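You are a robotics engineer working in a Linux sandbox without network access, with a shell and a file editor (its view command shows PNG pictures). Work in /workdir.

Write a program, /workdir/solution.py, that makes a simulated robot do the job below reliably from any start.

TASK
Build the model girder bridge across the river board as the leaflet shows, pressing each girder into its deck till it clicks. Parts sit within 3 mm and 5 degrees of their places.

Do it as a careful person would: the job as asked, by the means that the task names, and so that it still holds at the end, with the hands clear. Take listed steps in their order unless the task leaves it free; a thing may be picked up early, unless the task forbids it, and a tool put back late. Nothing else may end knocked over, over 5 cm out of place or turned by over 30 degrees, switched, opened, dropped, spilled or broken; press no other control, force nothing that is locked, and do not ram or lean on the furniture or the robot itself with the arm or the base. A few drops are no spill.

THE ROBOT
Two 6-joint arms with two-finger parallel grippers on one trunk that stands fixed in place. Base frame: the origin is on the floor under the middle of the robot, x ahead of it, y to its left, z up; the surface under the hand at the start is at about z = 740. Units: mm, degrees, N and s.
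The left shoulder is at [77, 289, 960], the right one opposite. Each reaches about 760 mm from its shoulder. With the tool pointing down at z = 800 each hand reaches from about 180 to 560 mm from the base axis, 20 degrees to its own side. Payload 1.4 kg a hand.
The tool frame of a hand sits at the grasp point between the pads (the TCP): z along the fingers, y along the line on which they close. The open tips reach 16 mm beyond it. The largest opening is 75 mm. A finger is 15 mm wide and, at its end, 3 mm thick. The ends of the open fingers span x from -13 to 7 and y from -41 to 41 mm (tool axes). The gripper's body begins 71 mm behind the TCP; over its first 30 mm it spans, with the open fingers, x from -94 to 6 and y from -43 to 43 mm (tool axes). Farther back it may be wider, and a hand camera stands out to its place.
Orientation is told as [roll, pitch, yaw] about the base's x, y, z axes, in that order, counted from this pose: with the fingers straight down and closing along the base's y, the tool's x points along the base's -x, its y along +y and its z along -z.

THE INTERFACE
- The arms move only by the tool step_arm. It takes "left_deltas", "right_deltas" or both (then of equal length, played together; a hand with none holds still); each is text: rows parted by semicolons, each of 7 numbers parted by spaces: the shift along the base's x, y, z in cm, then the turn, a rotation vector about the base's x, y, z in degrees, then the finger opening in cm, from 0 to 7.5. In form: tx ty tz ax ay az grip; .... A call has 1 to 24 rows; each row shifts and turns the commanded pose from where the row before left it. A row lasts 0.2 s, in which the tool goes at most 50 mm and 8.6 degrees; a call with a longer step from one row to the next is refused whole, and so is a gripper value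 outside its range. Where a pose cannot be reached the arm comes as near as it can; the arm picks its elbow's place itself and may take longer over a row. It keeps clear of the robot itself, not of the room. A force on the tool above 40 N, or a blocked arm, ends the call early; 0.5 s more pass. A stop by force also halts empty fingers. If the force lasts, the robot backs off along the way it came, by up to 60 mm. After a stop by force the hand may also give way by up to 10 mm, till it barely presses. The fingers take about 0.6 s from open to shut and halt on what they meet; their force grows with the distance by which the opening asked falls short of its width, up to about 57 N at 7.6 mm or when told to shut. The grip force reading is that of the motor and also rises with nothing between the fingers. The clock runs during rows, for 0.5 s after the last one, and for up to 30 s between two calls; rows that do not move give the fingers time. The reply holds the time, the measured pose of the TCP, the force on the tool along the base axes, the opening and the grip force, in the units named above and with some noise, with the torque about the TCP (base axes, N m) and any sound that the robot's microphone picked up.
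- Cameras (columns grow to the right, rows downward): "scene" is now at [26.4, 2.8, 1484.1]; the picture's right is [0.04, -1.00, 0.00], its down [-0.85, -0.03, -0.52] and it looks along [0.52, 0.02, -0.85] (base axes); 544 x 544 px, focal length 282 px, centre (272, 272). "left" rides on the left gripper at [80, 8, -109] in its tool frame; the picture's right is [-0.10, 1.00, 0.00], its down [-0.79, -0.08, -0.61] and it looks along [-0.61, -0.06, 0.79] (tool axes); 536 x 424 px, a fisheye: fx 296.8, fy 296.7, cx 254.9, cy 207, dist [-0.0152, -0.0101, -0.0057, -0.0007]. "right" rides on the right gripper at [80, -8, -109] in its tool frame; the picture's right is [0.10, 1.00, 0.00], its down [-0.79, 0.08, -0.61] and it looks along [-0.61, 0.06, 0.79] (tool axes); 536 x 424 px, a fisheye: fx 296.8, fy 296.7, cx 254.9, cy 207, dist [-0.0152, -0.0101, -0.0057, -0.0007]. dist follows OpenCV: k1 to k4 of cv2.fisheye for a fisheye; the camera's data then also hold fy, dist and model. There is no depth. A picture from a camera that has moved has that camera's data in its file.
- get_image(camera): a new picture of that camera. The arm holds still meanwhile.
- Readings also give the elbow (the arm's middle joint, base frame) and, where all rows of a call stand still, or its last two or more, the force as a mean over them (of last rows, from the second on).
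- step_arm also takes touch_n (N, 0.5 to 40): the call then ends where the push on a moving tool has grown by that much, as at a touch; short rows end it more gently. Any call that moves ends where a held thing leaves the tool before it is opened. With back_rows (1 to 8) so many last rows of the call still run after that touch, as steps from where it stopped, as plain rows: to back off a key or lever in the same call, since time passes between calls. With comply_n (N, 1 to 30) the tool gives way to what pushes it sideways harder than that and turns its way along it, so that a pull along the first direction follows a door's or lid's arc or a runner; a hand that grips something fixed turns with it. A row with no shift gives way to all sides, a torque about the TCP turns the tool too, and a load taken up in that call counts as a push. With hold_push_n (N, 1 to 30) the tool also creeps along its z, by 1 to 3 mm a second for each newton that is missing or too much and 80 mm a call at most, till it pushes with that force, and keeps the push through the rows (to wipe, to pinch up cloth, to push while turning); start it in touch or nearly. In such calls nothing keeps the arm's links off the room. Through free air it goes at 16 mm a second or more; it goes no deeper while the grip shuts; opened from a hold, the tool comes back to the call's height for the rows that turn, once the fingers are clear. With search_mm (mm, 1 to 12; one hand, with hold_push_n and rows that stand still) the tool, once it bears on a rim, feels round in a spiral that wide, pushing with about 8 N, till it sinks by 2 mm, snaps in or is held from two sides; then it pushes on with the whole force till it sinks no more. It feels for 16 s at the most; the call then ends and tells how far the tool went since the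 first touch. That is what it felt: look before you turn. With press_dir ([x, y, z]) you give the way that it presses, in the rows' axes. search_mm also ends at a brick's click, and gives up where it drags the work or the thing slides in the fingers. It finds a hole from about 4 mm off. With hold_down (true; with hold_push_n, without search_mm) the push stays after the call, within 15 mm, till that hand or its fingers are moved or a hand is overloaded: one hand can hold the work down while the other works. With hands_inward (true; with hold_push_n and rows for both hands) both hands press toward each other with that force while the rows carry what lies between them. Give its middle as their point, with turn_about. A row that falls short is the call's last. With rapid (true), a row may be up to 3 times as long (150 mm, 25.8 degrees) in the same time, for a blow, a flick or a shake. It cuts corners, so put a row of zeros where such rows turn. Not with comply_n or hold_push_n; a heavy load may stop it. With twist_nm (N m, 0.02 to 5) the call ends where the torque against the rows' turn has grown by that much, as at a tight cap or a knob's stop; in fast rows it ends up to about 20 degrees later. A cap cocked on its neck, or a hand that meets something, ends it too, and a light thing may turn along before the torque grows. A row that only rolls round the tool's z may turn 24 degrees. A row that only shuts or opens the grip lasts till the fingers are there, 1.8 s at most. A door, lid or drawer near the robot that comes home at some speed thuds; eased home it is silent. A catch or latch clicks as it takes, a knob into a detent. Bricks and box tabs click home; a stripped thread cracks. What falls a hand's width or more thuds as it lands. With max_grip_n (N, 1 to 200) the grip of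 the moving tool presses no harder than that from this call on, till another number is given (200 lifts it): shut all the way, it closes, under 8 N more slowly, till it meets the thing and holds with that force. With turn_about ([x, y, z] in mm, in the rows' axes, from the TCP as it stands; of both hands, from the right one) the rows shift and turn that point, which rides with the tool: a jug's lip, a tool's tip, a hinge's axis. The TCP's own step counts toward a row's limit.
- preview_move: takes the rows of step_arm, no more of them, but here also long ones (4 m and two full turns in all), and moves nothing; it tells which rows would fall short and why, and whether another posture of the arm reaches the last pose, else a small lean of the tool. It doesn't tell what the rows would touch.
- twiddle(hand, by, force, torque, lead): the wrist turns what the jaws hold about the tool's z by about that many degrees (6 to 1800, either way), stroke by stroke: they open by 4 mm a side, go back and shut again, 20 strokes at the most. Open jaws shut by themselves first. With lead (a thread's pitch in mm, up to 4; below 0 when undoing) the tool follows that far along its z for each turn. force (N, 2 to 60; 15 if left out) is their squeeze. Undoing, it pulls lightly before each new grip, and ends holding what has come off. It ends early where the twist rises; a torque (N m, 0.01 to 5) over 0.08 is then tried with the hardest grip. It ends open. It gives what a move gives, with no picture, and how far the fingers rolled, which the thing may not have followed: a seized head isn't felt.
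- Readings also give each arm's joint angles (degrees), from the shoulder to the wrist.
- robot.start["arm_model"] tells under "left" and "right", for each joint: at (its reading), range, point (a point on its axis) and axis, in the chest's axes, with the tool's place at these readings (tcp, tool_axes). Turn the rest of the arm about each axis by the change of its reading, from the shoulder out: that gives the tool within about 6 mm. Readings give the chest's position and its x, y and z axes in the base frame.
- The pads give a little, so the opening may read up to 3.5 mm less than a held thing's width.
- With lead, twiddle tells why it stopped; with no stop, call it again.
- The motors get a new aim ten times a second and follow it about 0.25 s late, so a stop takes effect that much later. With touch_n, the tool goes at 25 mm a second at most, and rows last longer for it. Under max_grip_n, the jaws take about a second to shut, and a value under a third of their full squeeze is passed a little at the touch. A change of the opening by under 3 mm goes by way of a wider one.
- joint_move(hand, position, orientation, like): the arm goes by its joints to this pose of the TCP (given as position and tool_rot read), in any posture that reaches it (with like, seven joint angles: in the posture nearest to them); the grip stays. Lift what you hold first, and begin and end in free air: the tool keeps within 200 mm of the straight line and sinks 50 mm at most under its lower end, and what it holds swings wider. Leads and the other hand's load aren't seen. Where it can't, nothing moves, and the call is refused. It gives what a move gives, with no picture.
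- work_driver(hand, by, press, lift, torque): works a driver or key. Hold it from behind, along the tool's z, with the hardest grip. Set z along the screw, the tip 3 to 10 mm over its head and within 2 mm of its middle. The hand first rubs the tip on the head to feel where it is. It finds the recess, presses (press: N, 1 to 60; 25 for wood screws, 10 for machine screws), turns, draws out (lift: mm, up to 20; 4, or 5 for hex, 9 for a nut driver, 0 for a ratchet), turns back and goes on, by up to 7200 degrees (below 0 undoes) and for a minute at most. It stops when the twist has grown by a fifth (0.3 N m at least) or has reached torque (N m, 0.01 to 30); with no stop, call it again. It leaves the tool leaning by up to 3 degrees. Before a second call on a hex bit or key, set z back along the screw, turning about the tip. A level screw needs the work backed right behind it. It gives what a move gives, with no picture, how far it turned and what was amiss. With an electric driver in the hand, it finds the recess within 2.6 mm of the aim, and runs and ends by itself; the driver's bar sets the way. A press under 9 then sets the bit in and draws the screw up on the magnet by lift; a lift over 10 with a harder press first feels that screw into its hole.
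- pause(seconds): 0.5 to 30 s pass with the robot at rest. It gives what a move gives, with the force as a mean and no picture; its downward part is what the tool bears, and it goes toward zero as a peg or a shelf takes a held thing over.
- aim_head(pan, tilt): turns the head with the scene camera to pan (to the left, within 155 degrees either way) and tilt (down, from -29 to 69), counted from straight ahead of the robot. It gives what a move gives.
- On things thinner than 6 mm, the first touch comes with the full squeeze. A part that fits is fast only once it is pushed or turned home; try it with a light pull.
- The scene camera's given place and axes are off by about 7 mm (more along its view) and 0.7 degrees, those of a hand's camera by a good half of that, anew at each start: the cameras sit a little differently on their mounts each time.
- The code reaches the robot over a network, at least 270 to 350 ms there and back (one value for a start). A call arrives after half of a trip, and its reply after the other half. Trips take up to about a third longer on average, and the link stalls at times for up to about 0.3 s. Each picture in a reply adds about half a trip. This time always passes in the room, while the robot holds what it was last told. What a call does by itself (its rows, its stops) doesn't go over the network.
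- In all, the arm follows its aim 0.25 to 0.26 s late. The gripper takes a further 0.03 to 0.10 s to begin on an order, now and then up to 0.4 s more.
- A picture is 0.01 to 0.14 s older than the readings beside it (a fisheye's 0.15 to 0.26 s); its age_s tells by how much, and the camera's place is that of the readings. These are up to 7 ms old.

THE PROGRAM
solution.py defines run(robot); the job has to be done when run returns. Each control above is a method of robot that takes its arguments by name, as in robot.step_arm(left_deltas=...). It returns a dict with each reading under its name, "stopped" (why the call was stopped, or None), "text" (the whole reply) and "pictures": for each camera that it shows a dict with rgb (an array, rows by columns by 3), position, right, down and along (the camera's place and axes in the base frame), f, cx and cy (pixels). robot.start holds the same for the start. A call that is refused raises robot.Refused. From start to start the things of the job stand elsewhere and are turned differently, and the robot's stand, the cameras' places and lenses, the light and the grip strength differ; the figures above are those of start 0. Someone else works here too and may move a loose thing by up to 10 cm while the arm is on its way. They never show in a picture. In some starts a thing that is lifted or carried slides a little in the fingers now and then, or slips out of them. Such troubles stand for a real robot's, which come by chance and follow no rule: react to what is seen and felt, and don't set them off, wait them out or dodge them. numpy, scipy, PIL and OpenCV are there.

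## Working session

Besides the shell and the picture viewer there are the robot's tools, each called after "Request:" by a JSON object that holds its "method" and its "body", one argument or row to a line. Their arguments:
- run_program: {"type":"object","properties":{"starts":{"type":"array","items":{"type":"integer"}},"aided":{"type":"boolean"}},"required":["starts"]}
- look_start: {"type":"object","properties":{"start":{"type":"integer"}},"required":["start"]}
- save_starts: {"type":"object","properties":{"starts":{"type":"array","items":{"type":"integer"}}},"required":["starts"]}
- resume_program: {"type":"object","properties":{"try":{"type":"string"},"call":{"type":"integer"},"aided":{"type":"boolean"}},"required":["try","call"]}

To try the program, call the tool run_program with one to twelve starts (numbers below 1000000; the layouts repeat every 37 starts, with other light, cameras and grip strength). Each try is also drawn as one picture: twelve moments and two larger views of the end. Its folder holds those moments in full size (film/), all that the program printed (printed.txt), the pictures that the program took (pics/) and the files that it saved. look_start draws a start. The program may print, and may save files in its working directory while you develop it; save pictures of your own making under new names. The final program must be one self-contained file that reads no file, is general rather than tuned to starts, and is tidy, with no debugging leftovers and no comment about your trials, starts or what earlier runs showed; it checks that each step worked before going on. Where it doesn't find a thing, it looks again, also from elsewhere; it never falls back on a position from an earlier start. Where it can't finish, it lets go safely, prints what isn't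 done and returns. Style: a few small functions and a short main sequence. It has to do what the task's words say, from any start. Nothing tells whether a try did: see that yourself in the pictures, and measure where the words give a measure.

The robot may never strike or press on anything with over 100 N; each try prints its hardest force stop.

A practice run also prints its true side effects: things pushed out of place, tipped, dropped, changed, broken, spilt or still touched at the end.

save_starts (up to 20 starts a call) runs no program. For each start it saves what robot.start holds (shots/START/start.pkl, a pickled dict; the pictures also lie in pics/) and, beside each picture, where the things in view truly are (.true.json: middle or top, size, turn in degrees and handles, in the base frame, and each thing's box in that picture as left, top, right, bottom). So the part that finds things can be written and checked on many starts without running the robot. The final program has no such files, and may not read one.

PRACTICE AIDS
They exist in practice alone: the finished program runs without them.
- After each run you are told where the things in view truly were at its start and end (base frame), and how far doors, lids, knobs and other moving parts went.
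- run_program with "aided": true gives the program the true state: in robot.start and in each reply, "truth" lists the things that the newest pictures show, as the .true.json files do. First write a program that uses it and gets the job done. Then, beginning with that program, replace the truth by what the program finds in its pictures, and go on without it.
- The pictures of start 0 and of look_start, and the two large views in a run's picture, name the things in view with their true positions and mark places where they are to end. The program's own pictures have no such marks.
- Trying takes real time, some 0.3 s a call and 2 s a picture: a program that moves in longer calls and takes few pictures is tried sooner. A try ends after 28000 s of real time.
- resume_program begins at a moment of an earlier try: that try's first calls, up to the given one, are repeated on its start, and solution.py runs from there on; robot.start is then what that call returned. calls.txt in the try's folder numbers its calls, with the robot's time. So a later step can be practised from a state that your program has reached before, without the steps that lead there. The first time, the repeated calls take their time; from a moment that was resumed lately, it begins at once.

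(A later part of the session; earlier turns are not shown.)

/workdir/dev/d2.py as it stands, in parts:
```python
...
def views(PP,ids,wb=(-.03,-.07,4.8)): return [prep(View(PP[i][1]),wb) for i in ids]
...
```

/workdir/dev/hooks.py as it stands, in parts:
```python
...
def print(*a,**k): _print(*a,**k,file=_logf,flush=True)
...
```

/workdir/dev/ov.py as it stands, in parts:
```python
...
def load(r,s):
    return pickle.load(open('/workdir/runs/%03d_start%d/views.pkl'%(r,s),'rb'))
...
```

View /workdir/v/a.png

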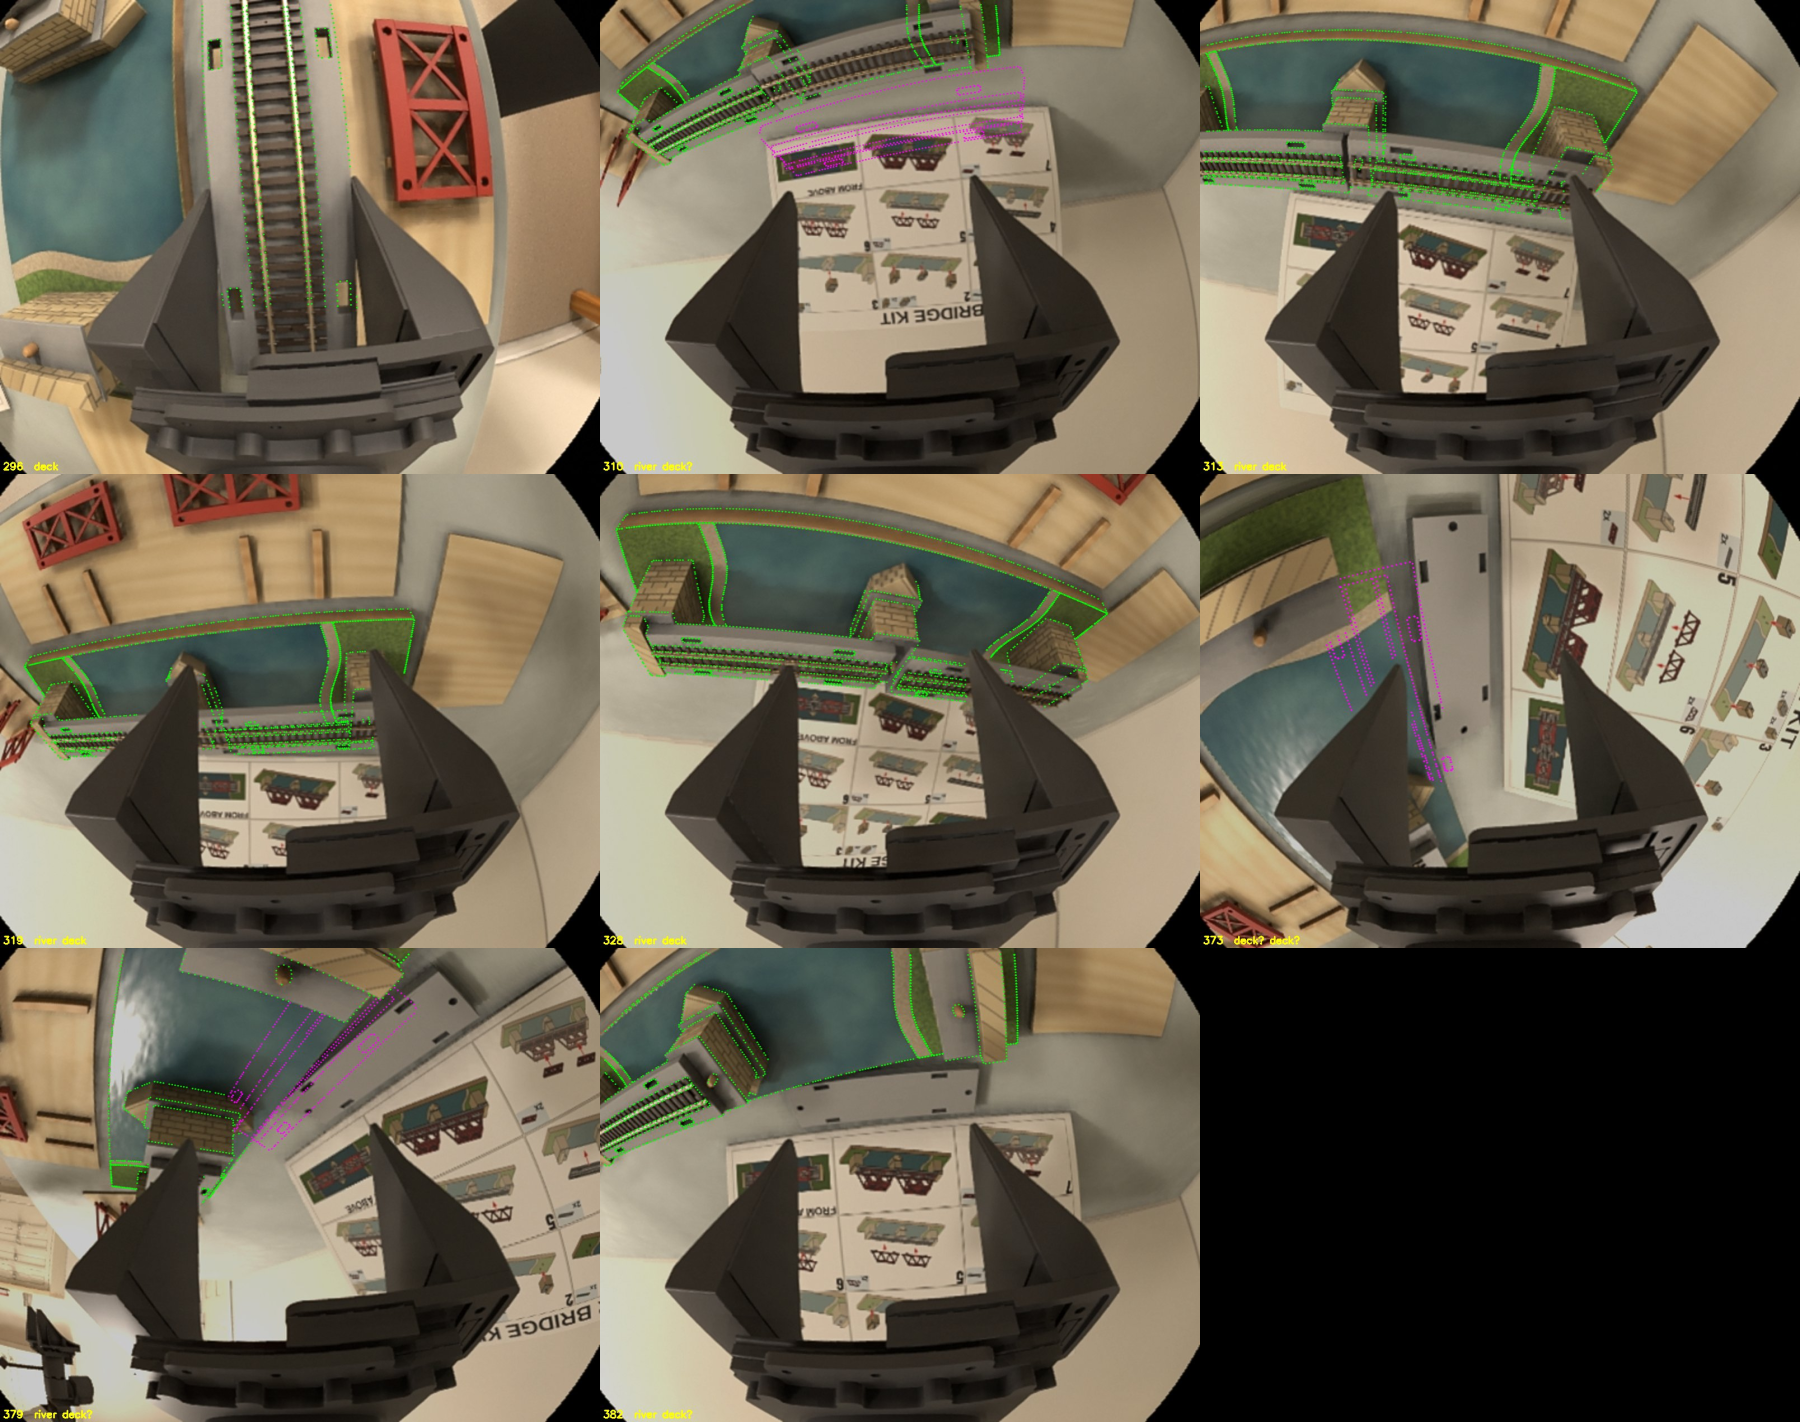

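```bash
cd /workdir && for f in runs/02[2-9]_start*/log.txt; do n=$(grep -c 'STOP.*held thing\|slipped out' $f); if [ $n -gt 0 ]; then echo "== $f"; grep -A2 'STOP.*held thing\|Trying again.*slipped out' $f | grep -v 'Trying again: the .* arm' | cut -c1-210; fi; done; ls -d runs/02[2-9]_start* | wc -l; cat src/20_shapes.py
```

```text
== runs/022_start22/log.txt
   STOP 233 stopped in row 4 (left hand): the held thing left the tool; the commanded pose is now the measured one
   TEXT 233 ['stopped in row 4 (left hand): the held thing left the tool; the commanded pose is now the measured one']
== runs/023_start1/log.txt
   STOP 248 stopped in row 9 (left hand): the held thing left the tool; the commanded pose is now the measured one
   TEXT 248 ['heard: thud, thud', 'stopped in row 9 (left hand): the held thing left the tool; the commanded pose is now the measured one']
== runs/023_start5/log.txt
   STOP 295 stopped in row 4 (left hand): the held thing left the tool; the commanded pose is now the measured one
   TEXT 295 ['stopped in row 4 (left hand): the held thing left the tool; the commanded pose is now the measured one']
== runs/024_start1/log.txt
   STOP 258 stopped in row 21 (left hand): the held thing left the tool; the commanded pose is now the measured one
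   TRUTH [([563.0, -152.0, 793.0], -86.0, 0), ([547.0, 192.0, 799.0], 78.0, 9)]
== runs/024_start5/log.txt
   STOP 250 stopped in row 13 (right hand): the held thing left the tool; the commanded pose is now the measured one
   TRUTH [([381.0, 198.0, 767.0], -16.0, 25)]
== runs/027_start17/log.txt
   STOP 246 stopped in row 9 (left hand): the held thing left the tool; the commanded pose is now the measured one
   TRUTH [([611.0, 369.0, 766.0], 51.0, 89), ([548.0, -193.0, 793.0], -91.0, 0)]
--
   STOP 445 stopped in row 8 (left hand): the held thing left the tool; the commanded pose is now the measured one
   TRUTH [([550.0, -102.0, 823.0], 89.0, 0), ([469.0, 83.0, 766.0], -95.0, 10)]
== runs/027_start8/log.txt
Trying again: the pier slipped out of the fingers.
   TRUTH [([533.0, 86.0, 806.0], 91.0, 22)]
  swing left 268 at [492 98.5 874] miss [2.9 0.7 -1.6 0.3 -0.6 -0.3] q [-22 30 3 27 -12 11]
== runs/029_start6/log.txt
   STOP 298 stopped in row 8 (left hand): the held thing left the tool; the commanded pose is now the measured one
   TRUTH [([535.0, -13.0, 823.0], -90.0, 0), ([526.0, 177.0, 833.0], -91.0, 0)]
52
# ---------------------------------------------------------------- shapes

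# Per material, measured against the table top: log red/green, log blue/green, log brightness and log texture,
# first their means and then their spreads.
MATERIALS = {
    'other': (0, 0, -.3, -3.5, .4, .4, .9, 1.2),
    'table': (0, 0, -.05, -5.5, .02, .03, .3, .6),
    'wood': (.15, -.23, -.03, -5.3, .045, .08, .3, .8),
    'grass': (-.17, -.56, -.48, -4, .04, .08, .3, .5),
    'water': (-.26, .07, -.55, -5.1, .06, .06, .35, .6),
    'sand': (.09, -.13, -.08, -4.5, .04, .07, .3, .5),
    'timber': (.21, -.31, -.5, -3.7, .08, .12, .4, .7),
    'stone': (.13, -.21, -.32, -3.5, .035, .06, .35, .55),
    'grey': (.02, .02, -.21, -4.6, .025, .035, .25, .9),
    'track': (.09, -.06, -.75, -2.1, .06, .08, .4, .5),
    'brass': (.12, -.12, -.35, -2.1, .05, .08, .4, .4),
    'hole': (.1, -.05, -1, -2.3, .25, .15, .6, .7),
    'red': (.92, -.21, -.7, -3.3, .18, .11, .4, .9),
    'black': (.03, .03, -1.1, -3.8, .12, .12, .45, .8),
}
PAINT = {name: number for number, name in enumerate(MATERIALS)}
COLOURS = np.array(list(MATERIALS.values()), np.float32)
SHADE = np.float32([.045, -.07, -1])

# Cross sections of a finger in the tool frame: z, x of its back, y of its inner and of its outer face.
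FINGER = np.array([(16, -5.1, 0, 1.1), (10, -12.1, 0, 2.6), (-12, -29.2, .4, 6.5), (-25, -40.4, 1.1, 11.9),
                   (-44, -60, 1.9, 19.7), (-54, -94, 2.3, 22.4), (-70, -94, 2.6, 23)])


class Solid:
    """A convex piece of a body."""

    def __init__(self, corners, side, top=None):
        self.corners = corners = np.array(corners, float)
        hull = ConvexHull(corners)
        self.planes = hull.equations[np.unique(hull.equations.round(4) + 0., axis=0, return_index=True)[1]]
        touch = np.abs(corners @ self.planes[:, :3].T + self.planes[:, 3]) < 1e-3
        self.edges = [corners[[i, j]] for i, j in itertools.combinations(hull.vertices, 2)
                      if (touch[i] & touch[j]).sum() > 1]
        self.paint = np.where(self.planes[:, 2] > .99, PAINT[top or side], PAINT[side])
        self.triangles = corners[hull.simplices]
        self.low, self.high = corners.min(0), corners.max(0)
        self.middle, self.radius = (self.low + self.high) / 2, norm(self.high - self.low) / 2


def prism(outline, low, high, *paints):
    return Solid([(x, y, z) for x, y in outline for z in (low, high)], *paints)


def block(x, y, width, length, low, high, *paints):
    return prism([(x + i * width / 2, y + j * length / 2) for i in SIGNS for j in SIGNS], low, high, *paints)


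def bar(start, end, width):
    side = unit(np.subtract(end, start)) @ [[0, 1], [-1, 0]] * width / 2
    return [start + side, start - side, end + side, end - side]


def ring(x, y, radius):
    return [(x + radius * np.cos(a), y + radius * np.sin(a)) for a in np.radians(np.arange(0, 360, 45))]


def peg(x, y, z, height=9):
    levels = (3, 0), (3, height - 3), (1.6, height)
    return Solid([(*point, z + rise) for radius, rise in levels for point in ring(x, y, radius)], 'timber')


def masonry(length, width, height):
    return [block(0, 0, length - 1.4, width - 2, 0, height - 3, 'stone'), block(0, 0, length, width, height - 3, height, 'grey')]


def river_shape():
    def strip(xs, sign, inner, outer, paint):
        shore = [(x, sign * y - 5.2 * np.sin(x / 20.2) * (y < 230)) for x in xs for y in (inner, outer)]
        return prism(shore, 19.99, 20.01, paint)

    cuts = np.linspace(-75, 75, 11)
    bands = (140.2, 152.5, 'sand'), (152.5, 230, 'grass')
    return ([block(0, 0, 150, 460, 1.4, 20, 'timber', 'water')]
            + [strip(xs, sign, *band) for xs in zip(cuts, cuts[1:]) for sign in SIGNS for band in bands]
            + [peg(22 * i, 182.6 * j, 20, 10) for i in SIGNS for j in (-1, 0, 1)])


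def abutment_shape():
    return masonry(76, 40, 56) + [block(0, 11.5, 74.2, 15, 56, 66, 'stone'), peg(0, -6.5, 56)]


def footing_shape():
    points = [prism([(37.3 * i, 20), (37.3 * i, -20), (58 * i, 0)], 0, 17, 'stone') for i in SIGNS]
    return masonry(76, 42, 20) + points + [peg(22 * i, 0, 20) for i in SIGNS]


def pier_shape():
    return masonry(68, 34, 36) + [peg(0, 8.7 * i, 36) for i in SIGNS]


def deck_shape():
    return ([block(0, 0, 58, 183, 0, 10, 'grey'), block(0, 0, 30.2, 178, 10, 12, 'track')]
            + [block(23.5 * i, 55 * j, 5.8, 14.8, 9.99, 10.01, 'hole') for i in SIGNS for j in SIGNS]
            + [block(8.7 * i, 0, 1.4, 182, 12, 15, 'brass') for i in SIGNS])


def girder_shape():
    def strut(foot, head):
        return Solid([(x, y, z) for y, z in bar((foot, 10.8), (head, 67.4), 4.4) for x in (-2, 2)], 'red')

    struts = (78.3, 52.5), (26, 51.7), (26.3, .3)
    return ([block(0, 0, 5, 170, 8, 14, 'red'), block(0, 0, 5, 107.4, 62, 73, 'red')]
            + [block(0, 55 * i, 5, 14, 0, 8, 'red') for i in SIGNS]
            + [block(0, 42 * i, 2.7, 2.7, 73, 80, 'red') for i in SIGNS]
            + [strut(foot * i, head * i) for foot, head in struts for i in SIGNS])


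def bracing_shape():
    return ([block(23.65 * i, 0, 10.7, 100, 0, 8, 'red') for i in SIGNS]
            + [prism(ring(23.6 * i, 42 * j, 2.3), 7.99, 8.01, 'hole') for i in SIGNS for j in SIGNS]
            + [block(0, y, 36.6, 5.8, 1, 7, 'red') for y in (-47.1, 0, 47.1)]
            + [prism(bar((-18.3 * i, 1.8 * j), (18.3 * i, 45.5 * j), 3), 4, 5.5, 'red') for i in SIGNS for j in SIGNS])


def rack_shape():
    rails = [block(x + 5.6 * i, 0, 5, 80, 6, 20.5, 'wood') for x in (-75, -25, 25, 75) for i in SIGNS]
    return [block(0, 0, 199, 189, 0, 6, 'wood')] + rails


def tray_shape():
    cleats = (43, 78, 7), (43, 138, 7), (-43, 46, 5), (-43, 104, 5)
    return [block(0, 0, 160, 420, 0, 6, 'wood')] + [block(x, y * i, 64, width, 6, 13, 'wood') for x, y, width in cleats for i in SIGNS]


@lru_cache
def hand_shape(opening):
    """A hand in the tool frame: twelve pieces of fingers, then the body and the camera."""
    def corners(sign, z, back, inner, outer):
        return [(x, sign * (opening / 2 + y), z) for x in (back, 6.5) for y in (inner, outer)]

    return ([Solid(corners(sign, *a) + corners(sign, *b), 'black')
             for a, b in zip(FINGER, FINGER[1:]) for sign in SIGNS]
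            + [block(x, 0, 31, 90, -86, -68, 'black') for x in (-80, -49, -18)]
            + [block(-55, 0, 82, 62, -125, -86, 'black'), block(-44, 0, 80, 94, -200, -125, 'black'),
               block(28, 0, 84, 24, -125, -105, 'black'), block(86, 0, 36, 44, -135, -98, 'black')])


def link_shapes():
    """The forearm and the wrist, roughly, in the frames of their joints."""
    cube = grid(SIGNS, SIGNS, SIGNS) * 40
    return [Solid(np.vstack([cube, cube + (245, 0, 60)]), 'other')], [block(35, 0, 140, 70, -40, 80, 'black')]


def edge_points(solids, spacing):
    """Points along all edges, and the step from each to the next."""
    points, steps = [], []
    for start, end in (edge for solid in solids for edge in solid.edges):
        count = int(norm(end - start) / spacing + .3)
        points += [start + (end - start) * (i + .5) / count for i in range(count)]
        steps += [(end - start) / max(count, 1)] * count
    return np.array(points), np.array(steps)


def face_points(solids, count=400):
    """Random points on the outer faces: place, normal times area, and material."""
    corners = np.concatenate([solid.triangles for solid in solids])
    areas = np.cross(corners[:, 1] - corners[:, 0], corners[:, 2] - corners[:, 0]) / 2
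    owners = np.repeat(solids, [len(solid.triangles) for solid in solids])
    chosen = RANDOM.choice(len(corners), count, p=norm(areas, axis=1) / norm(areas, axis=1).sum())
    points = (RANDOM.dirichlet((1, 1, 1), count)[:, None] @ corners[chosen])[:, 0]
    faces = [(solid.planes @ np.r_[point, 1]).argmax() for solid, point in zip(owners[chosen], points)]
    normals = np.array([solid.planes[face, :3] for solid, face in zip(owners[chosen], faces)])
    paint = np.array([solid.paint[face] for solid, face in zip(owners[chosen], faces)])
    outside = np.c_[points + .005 * normals, np.ones(count)].T
    free = np.min([(solid.planes @ outside).max(0) for solid in solids], 0) > 0
    return points[free], normals[free] * norm(areas, axis=1).sum() / count, paint[free]


def distance(points, solids):
    """How far points lie outside the solids, up to 30 mm."""
    result = np.full(points.shape[:-1], 30.)
    low, high = np.min([solid.low for solid in solids], 0), np.max([solid.high for solid in solids], 0)
    near = ((points > low - 30) & (points < high + 30)).all(-1)
    if near.any():
        points = np.c_[points[near], np.ones(near.sum())].T
        result[near] = np.min([(solid.planes @ points).max(0) for solid in solids if solid.high[2] - solid.low[2] > .1], 0)
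    return np.minimum(result, 30)


def hand_skin():
    """Points all over the shut hand, and how each moves as it opens."""
    sections = np.vstack([FINGER, (FINGER[2:5] + FINGER[1:4]) / 2])
    finger = np.array([(x, y, z) for z, back, inner, outer in sections
                       for x in np.linspace(back, 6.5, 2 - int(back / 13)) for y in (inner, max(outer, 3))])
    rest = hand_shape(0)[12:]
    rest = np.unique(np.vstack([edge_points(rest, 22)[0]] + [solid.corners for solid in rest]), axis=0)
    jaws = np.repeat([.5, -.5, 0], [len(finger), len(finger), len(rest)])
    return np.vstack([finger, finger * (1, -1, 1), rest]), np.outer(jaws, (0, 1, 0))


HAND_SKIN, HAND_JAWS = hand_skin()


def cast(eye, rays, bodies):
    """Where rays first meet the bodies: distance, material and the face's normal."""
    depth, paint, normal = np.full(len(rays), 1e9), np.zeros(len(rays), int), np.zeros((len(rays), 3))
    for body in bodies:
        place = body.pose()
        origin, ways = carry(inv(place), eye), rays @ place[:3, :3]
        for solid in body.solids:
            toward = solid.middle - origin
            outside = toward @ toward - solid.radius ** 2
            near = np.flatnonzero(ways @ toward > (np.sqrt(outside) if outside > 0 else -1e9))
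            if len(near):
                rate = ways[near] @ solid.planes[:, :3].T + 1e-12
                reach = -(solid.planes @ np.r_[origin, 1]) / rate
                entries = np.where(rate < 0, reach, -1e9)
                entry, face = entries.max(1), entries.argmax(1)
                hit = (entry > 0) & (entry < np.where(rate > 0, reach, 1e9).min(1)) & (entry < depth[near])
                near, face = near[hit], face[hit]
                depth[near], paint[near] = entry[hit], solid.paint[face]
                normal[near] = solid.planes[face, :3] @ place[:3, :3].T
    return depth, paint, normal
```

```bash
cd /workdir/dev && ls && cat evf.py && cat all.sh && cat dry.py 2>/dev/null | head -120
```

```text
D9.pkl
T9.pkl
T9b.pkl
all.sh
bd.py
c1.py
cal.py
cal2.py
cal3.py
cal4.py
cases.pkl
cmdq.py
col.pkl
col.py
cols.npy
core.py
cov.py
d2.py
d3.py
d4.py
dim2.py
dims.py
dr
dry.py
dry.txt
dry3.txt
dry_a.txt
dry_b.txt
edge.py
ev.py
ev_a.npy
ev_b.npy
ev_b2.npy
ev_base.npy
ev_c.npy
ev_c2.npy
evf.py
evh.py
evh2.py
evt.py
evt2.py
evt3.py
exlib.py
f1.py
f2.py
f3.py
f4.py
f5.py
f6.py
fcases.pkl
fing.py
hc.py
ho.py
hooks.py
hp.py
hv.py
kin.py
kin0.py
lay.py
left.pkl
m.py
mont.py
off.py
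ov.py
pj.py
q1.py
q10.py
q2.py
q3.py
q4.py
q5.py
q6.py
q7.py
q8.py
q9.py
reach.py
rect.py
rel.py
right.pkl
riv.npy
rs.py
scan4.py
slides.py
src_023
src_024
src_025
src_026
src_027
src_028
src_029
st.py
t1.py
t2.py
t3.py
t4.py
t5.py
t6.py
tau.py
tb.py
tf.py
th.py
tk.py
tp.py
tp2.py
tq.py
tr.py
trueq.py
tt.py
va.py
vb.py
vc.py
vis0.py
vis1.py
w1.txt
w2.txt
"""finder evaluation"""
from ev import *
import ev
def zc(name,P): 
    k=KIT[name]; return carry(P,np.mean([np.min([s.low for s in k.solids],0),np.max([s.high for s in k.solids],0)],0))
if not os.path.exists('fcases.pkl'):
    fc=[]
    for d in sorted(glob.glob('/workdir/runs/02[2-9]_start*')):
        r,s=int(d.split('/')[-1][:3]),int(d.split('start')[1])
        if not os.path.exists(d+'/views.pkl'): continue
        log=open(d+'/log.txt').read(); import re
        fn={(int(a),b) for a,b,c in re.findall(r'#(\d+) (\w+) ok ((?:[\d.]+/-?\d+ )+)',log) if len(c.split())>=6}
        by=collections.defaultdict(list)
        for v in load(r,s):
            if 'bodies' not in v or not v['arm']: continue
            for name,ok,grp in v['fits']:
                if ok and (v['no'],name) in fn and name in ('abutment','footing','pier','deck','bracing','girder'):
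                    c=zc(name,grp[0][1])
                    if any(t['name']==NAMES[name] and norm((c-t['centre'])[:2])<22 and abs(c[2]-t['centre'][2])<4 for t in v['truth']) and grp[0][1][2,3]<765 and np.isfinite(c).all(): by[name].append((r,s,v,name,grp))
        random.seed(0)
        for name,c in by.items(): fc+=random.sample(c,min(len(c),5 if name=='abutment' else 2))
    V={v['no']:v for v in load(26,31)}; P=[f for f in V[263]['fits'] if f[0]=='abutment'][0][2][0][1]
    for no in 130,218,257,260:
        v=V[no]; old=[f for f in v['fits'] if f[0]=='abutment'][0][2][0][1]
        v['bodies']=[(k,P if k=='abutment' and np.allclose(Q,old) else Q) for k,Q in v['bodies']]; fc.append((26,31,v,'abutment',[('abutment',P)]))
    pickle.dump(fc,open('fcases.pkl','wb'))
fc=pickle.load(open('fcases.pkl','rb'))
def onef(i):
    c=fc[i%len(fc)]; rng=np.random.default_rng(i); core.RANDOM=np.random.default_rng(i); w,view,(g,)=setup(c); P=g.local.copy()
    g.kind=KIT[g.name]; g.group=lambda:[g]; g.seated=False; g.known=False; w.rack=None
    w.river=[b for b in w.bodies() if b.name=='river board'][0]; w.obstacles=lambda *but:[b for b in w.bodies() if b not in but and b.name not in('hand','link')]
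    mid=middle_of(g)+np.r_[rng.uniform(-50,50,2),0]; g.local=pose((0,0,2000)); t=time.process_time()
    def d(): return min(dev_([g],P@flat(0,0,0,a)) for a in g.kind.turns)
    ok=find(w,view,g,mid,110); t=time.process_time()-t
    other=ok and d()>8 and any(tt['name']==NAMES[g.name] and norm((zc(g.name,g.pose())-tt['centre'])[:2])<22 and norm((zc(g.name,P)-tt['centre'])[:2])>35 for tt in c[2]['truth'])
    return [0 if not ok else 1 if d()<8 or other else 2,t]
if __name__=='__main__':
    for f in sys.argv[2:]: exec(open(f).read())
    with mp.Pool(2) as p: R=np.array(p.map(onef,range(len(fc)),4))
    names=np.array([c[3] for c in fc])
    for n in sorted(set(names)):
        x=R[names==n]; print('%-9s none %d right %d wrong %d  t %.1f'%(n,*np.bincount(x[:,0].astype(int),minlength=3),x[:,1].mean()))
    print([(c[0],c[1],c[2]['no'],c[3][:4],int(r)) for c,r in zip(fc,R[:,0]) if r!=1])
#!/bin/bash
cd /workdir/dev; export OMP_NUM_THREADS=1 OPENBLAS_NUM_THREADS=1
L=${@:-$(seq 0 36)}; i=0; A=; B=
for n in $L; do if [ $((i%2)) = 0 ]; then A="$A $n"; else B="$B $n"; fi; i=$((i+1)); done
python dry.py $A > dry_a.txt 2>&1 & python dry.py $B > dry_b.txt 2>&1; wait
cat dry_a.txt dry_b.txt | uniq > dry.txt; cat dry.txt
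"""Kinematic dry run of the whole program on a layout: perfect arm, perfect sight."""
from tp import *
import core,os
class Bot:
    class Refused(Exception): pass
    def __init__(s,n):
        s.start=pickle.load(open(f'/workdir/shots/{n}/start.pkl','rb')); s.calls=0; s.nrows=0
        s.P={a:pose(s.start[a+'_position'],spin('xyz',s.start[a+'_tool_rot'])@DOWN) for a in('left','right')}; s.w={'left':75,'right':75}
    def reply(s):
        r={'text':'','stopped':None}
        for a,P in s.P.items():
            r[a+'_position']=P[:3,3]; r[a+'_tool_rot']=Rotation.from_matrix(P[:3,:3]@DOWN).as_euler('xyz',degrees=True); r[a+'_grip_width']=s.w[a]; r[a+'_ft_force']=[0,0,0]
        return r
    def preview_move(s,**k): return {'text':''}
    def aim_head(s,**k): pass
    def step_arm(s,**k):
        a='left' if 'left_deltas' in k else 'right'; s.calls+=1
        rows=np.array([r.split() for r in k[a+'_deltas'].split(';')],float); assert len(rows)<=24
        for r in rows:
            assert norm(r[:3])<=5 and norm(r[3:6])<=8.6,r
            s.P[a]=pose(s.P[a][:3,3]+10*r[:3],Rotation.from_rotvec(r[3:6],degrees=True).as_matrix()@s.P[a][:3,:3]); s.nrows+=1
        s.w[a]=10*r[6] or s.shut[a]
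        return s.reply()
    shut={}
def say(*a): OUT.append(' '.join(str(x) for x in a))
def dry(n,dx=0):
    global OUT; OUT=[]; t0=time.process_time()
    bot=Bot(n); site=Site(bot); th=truth(n); true={}
    for name,parts in site.parts.items():
        for p,t in zip(parts,[t for t in th if t['name']==NAMES[name]]):
            true[p]=flat(*t['centre'][:2],max(t['foot_top_z'][0],740),(t['yaw']+180)%180-90)
            if name=='abutment': true[p]=flat(*t['centre'][:2],max(t['foot_top_z'][0],740),t['yaw']-90)
            if t['tilt']>60: true[p]=flat(*t['centre'][:2],760,t['yaw']-90)@pose(turn=spin('x',90-180*(int(os.environ.get('SEED',0))%2)))@pose((0,0,-33))
    rng=np.random.default_rng(n+1000*int(os.environ.get('SEED',0)))
    if os.environ.get('SEED'):
        for arm in site.arms: arm.local=arm.local+np.r_[rng.normal(size=6)*(1.5,1.5,1.5,2,2,2),np.zeros(12)]; arm.parent.correct(rng.normal(size=6)*(4,4,4,.8,.8,.8))
    db=[t for t in th if t['name']=='deck board']; edge=[db[0]['centre'][0]+80 if db else true[site.parts['bracing'][0]][0,3]+123]
    river=site.river; river.local=true[river]; river.known=True; river.home=river.pose(); site.leaflet.local=pose(river.pose()[:3,3])
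    tray=site.tray; tray.home=flat(edge[0]-80,db[0]['centre'][1] if db else river.home[1,3],740)
    def spot_tray(site):
        for arm in site.arms: park(arm)
        tray.attach(None,0,flat(edge[0]-80,tray.home[1,3],740)); return True
    core.spot_tray=spot_tray; core.relocate=lambda site,part:True
    core.look=lambda arm:None; core.see=lambda *a:True
    def find(site,view,part,middle,radius):
        if part.known: return True
        if part in true: part.attach(None,0,true[part]); return True
    core.find=find
    def search(site,parts):
        for p in parts:
            if not p.known:
                if p not in true: say('unseen',p.name); true[p]=flat(river.home[0,3]-100,river.home[1,3]+560,740)
                p.known=find(site,None,p,0,0); gaze_at(site,p)
    core.search=search
    def cheapest(site,part,costs):
        arm,g=_cheapest(site,part,costs); bot.shut[arm.name]=part.kind.widths[g]; say(part.name[:3],arm.name[0].upper()+'%.0f'%costs.min())
        if arm.other.held:
            r=hand_room(np.array([backed(part.pose()@part.kind.grasps[g],w) for w in (0,25,50)]),part.kind.openings[g],[arm.other.hand,*arm.other.links]).min()
            say('(h%.0f)'%r if r<14 else '(h)')
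        return arm,g
    core.cheapest=cheapest
    def drag(site,arm,board,goal):
        d=goal-board.pose()[0,3]; tool=pose((d,0,0))@arm.pose(); m=arm.margin(tool); arm.slide(tool); board.local=pose((d,0,0))@board.local; say('drag%+.0f'%d+('(margin %.0f!)'%m if m<2 else ''))
        if board is river and goal-75<edge[0]:
            for p in site.parts['deck']+site.parts['bracing']:
                if p in true: true[p]=pose((goal-75-edge[0],0,0))@true[p]
            edge[0]=goal-75
        if board is river:
            for p in site.parts['deck']:
                if p in true: true[p]=pose((min(0,goal-75-carry(true[p],p.points)[:,0].max()),0,0))@true[p]
    core.drag=drag
    def settle(s,attempt):
        s.hover(s.depth+1.5); s.arm.move(s.tool(0)); s.part.clicked=s.part.name=='girder'
        m=gap(s.arm.pose(),s.tool(0))
        if norm(m)>1: say('SEATMISS',m)
        return True
    Landing.settle=settle
    def swing(s,*tools):
        _swing(s,*tools)
        m=gap(s.pose(),tools[0])
        if norm(m)>2: say('MISS',m)
    Arm.swing=swing
    def passes(s,way):
        l=s.lack(way)
        if l>10:
            tools=s.parent.pose()@np.array([chain(*j+s.local[:6])[-1] for j in way]); load=carry(s.held.local,s.held.points[::3]) if s.held else np.zeros((1,3))
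            R=np.array([[hand_room(tools,max(s.width,s.opening),[b]),clearance(load_points(tools,load),[b])] for b in s.obstacles()]); k=np.unravel_index(R.argmin(),R.shape)
            say('[LACK%.0f'%l,s.name[0],sys._getframe(3).f_code.co_name,s.obstacles()[k[0]].name,'HL'[k[1]],'room%.0f'%R.min(),'@%d/%d]'%(k[2],len(way)))
        return True
    Arm.passes=passes
    if os.environ.get('WHY'):
        def brief(k,c):
            out=[]
            for p in np.unique(carry_pads(k).round(0),axis=0):
                for flip in (0,1):
                    m=(norm(carry_pads(k)-p,axis=1)<1)&(c<np.inf)&(FL(k)==flip)
                    if m.any(): out.append('%s%s:'%(p.astype(int),'+-'[flip])+','.join('%.0f(%.0f)'%(LEAN(k)[g],c[g]) for g in np.flatnonzero(m)))
            return ''.join('\n          '+o for o in out)
        def carry_pads(k): return (k.grasps@np.r_[PAD,1])[:,:3]
        def FL(k): return (k.grasps[:,:3,1]@(1,.7,.3)<0).astype(int)
        def LEAN(k): return np.degrees(np.arctan2(k.grasps[:,2,0],-k.grasps[:,2,2]))
        def install(site,name,base,seat):
            def ch(site,part,costs):
                if costs.min()>float(os.environ['WHY']): raise Trouble('x')
                return cheapest(site,part,costs)
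            core.cheapest=ch
            try: _install(site,name,base,seat)
            except Trouble:
                ps=[p for p in site.parts[name] if p.known and not p.seated]; k=ps[0].kind
                seats=np.array([base.pose()@seat@flat(0,0,0,t) for t in k.turns]); c=hold_costs(site,ps[0],seats)+np.where(k.firm,0,np.inf)
                say('\n  >>',name,'seat',seats[0][:3,3],yaw_of(seats[0]).round())
                for a in (0,1):
                    say('\n     seat arm',a,brief(k,c[a,0]))
                    for p in ps: say('\n     pick arm',a,p.pose()[:3,3],yaw_of(p.pose()).round(),brief(k,hold_costs(site,p,p.pose()[None])[a,0]))
                print(n,*OUT); os._exit(0)
        core.install=install
    core.print=lambda t:say('\n   !!',t)
    try:
        for arm in site.arms: park(arm)
        build(site); inspect(site)
```

```bash
cd /workdir/dev && cat ev.py; sed -n 120,160p dry.py; python - <<'E'
import pickle
V=pickle.load(open('/workdir/runs/029_start6/views.pkl','rb'))
v=[v for v in V if v['no']==382][0]
print([t for t in v['truth'] if 'deck' in t['name']])
E
```

```text
"""edge support evaluation: python ev.py variant"""
from ov import *
import random,os,copy,core,multiprocessing as mp
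if not os.path.exists('cases.pkl'):
    cases=[]
    for d in sorted(glob.glob('/workdir/runs/02[2-9]_start*')):
        r,s=int(d.split('/')[-1][:3]),int(d.split('start')[1])
        if not os.path.exists(d+'/views.pkl'): continue
        V=[v for v in load(r,s) if 'bodies' in v and v['arm']]
        random.seed(1); by=collections.defaultdict(list)
        for v in V:
            for name,ok,grp in v['fits']:
                if ok or (r,name)==(26,'deck'): by[name].append((r,s,v,name,grp))
        for name,c in by.items():
            n={'river board':2,'rack':2,'deck':8,'girder':7,'bracing':10}.get(name,3)
            cases+=random.sample(c,min(n,len(c)))
    for c in cases:
        v=c[2]
        if v['picture']['rgb'].ndim==3: v['picture']=dict(v['picture'],rgb=cv2.imencode('.jpg',v['picture']['rgb'],[1,96])[1])
    pickle.dump(cases,open('cases.pkl','wb'))
cases=pickle.load(open('cases.pkl','rb'))
PROTO={}
def body(w,name,solids,P):
    b=Body.__new__(Body); Frame.__init__(b,w,None,P,np.zeros(6)); b.name,b.solids,b.known=name,solids,True; b.points,b.steps=EP(name,solids); return b
def setup(c):
    r,s,v,name,grp=c; w=World()
    hand=Frame(w,None,v['place']@inv(v['local']),np.zeros(6)); cam=Camera(w,hand,v['local'],np.zeros(6)); cam.tint=v['tint']
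    _,bs=mk_b(v); bs=[body(w,*b) for b in bs]
    g=[min([b for b in bs if b.name==k],key=lambda b:norm(b.local-P)) for k,P in grp]
    for b in g[1:]: b.attach(g[0],np.zeros(6))
    view=View(dict(v['picture'],rgb=cv2.imdecode(v['picture']['rgb'],1)),cam,hand_shape(round(v['width']))[:12])
    return w,view,g
def mk_b(v):
    out=[];nl=nh=0
    for k,P in v['bodies']:
        if k=='hand': sol=hand_shape(round(v['width']) if ['right','left'][nh]==v['arm'] else 40); nh+=1
        elif k=='link': sol=LINKS_[nl%2]; nl+=1
        else: sol=KIT[k].solids
        out.append((k,sol,P))
    return None,out
def dev_(g,P):
    pts=g[0].points[::7]; return norm(carry(g[0].pose(),pts)-carry(P,pts),axis=1).mean()
def one(i):
    c=cases[i]; rng=np.random.default_rng(i); w,view,g=setup(c); P=g[0].local.copy(); st=w.state(); res=[]
    for kind,sp,off in (('p',1.,1.),('p',4.,4.),('n',2.,None),('n',6.,None)):
        w.restore(st); sc=np.array([1,1,1,.6,.6,.6])*(.5 if len(g)>1 else 1)**np.r_[0,0,0,1,1,1]
        if off: ch=rng.normal(size=6)*off*sc
        else: ch=np.r_[unit(rng.normal(size=3)*(1,1,.3))*rng.uniform(20,45),0,0,rng.normal()*15]
        g[0].attach(None,sp*sc,P@twist(ch)); w.match(view,g,0.); res+=[w.support.mean(),dev_(g,P),len(w.support)]
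    return res
if __name__=='__main__':
    for f in sys.argv[2:]: exec(open(f).read())
    with mp.Pool(2) as p: R=np.array(p.map(one,range(len(cases)),8))
    np.save('ev_%s.npy'%sys.argv[1],R); np.set_printoptions(precision=2)
    names=np.array([c[3] for c in cases])
    for n in sorted(set(names)):
        x=R[names==n]; neg=np.r_[x[x[:,7]>8,6],x[x[:,10]>8,9]]
        print('%-11s %3d pos'%(n,len(x)),np.percentile(x[:,0],(2,10,50)),'err1',np.percentile(x[:,1],(50,90)),'err4',np.percentile(x[:,4],(50,90)),'>3:%d'%(x[:,4]>3).sum(),'neg',np.percentile(neg,(50,90,98)))
        build(site); inspect(site)
    except Trouble as e: say('\n   FAILED',e)
    print(n,'x%.0f'%river.home[0,3],*OUT,'| rows',bot.nrows,'cpu %.0f'%(time.process_time()-t0),flush=True)
_install=core.install; _cheapest=core.cheapest; _swing=Arm.swing
for n in sys.argv[1:]: dry(int(n))
[{'name': 'bridge deck', 'centre': [535.0, -13.0, 823.0], 'size': [183.0, 58.0, 15.0], 'yaw': -90.0, 'tilt': 0, 'foot_top_z': [816.0, 831.0]}, {'name': 'bridge deck', 'centre': [652.0, 180.0, 747.0], 'size': [183.0, 58.0, 15.0], 'yaw': -98.0, 'tilt': 180, 'foot_top_z': [740.0, 755.0]}, {'name': 'deck board', 'centre': [361.0, 80.0, 746.0], 'size': [420.0, 160.0, 13.0], 'yaw': -90.0, 'tilt': 0, 'foot_top_z': [740.0, 753.0]}]
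```

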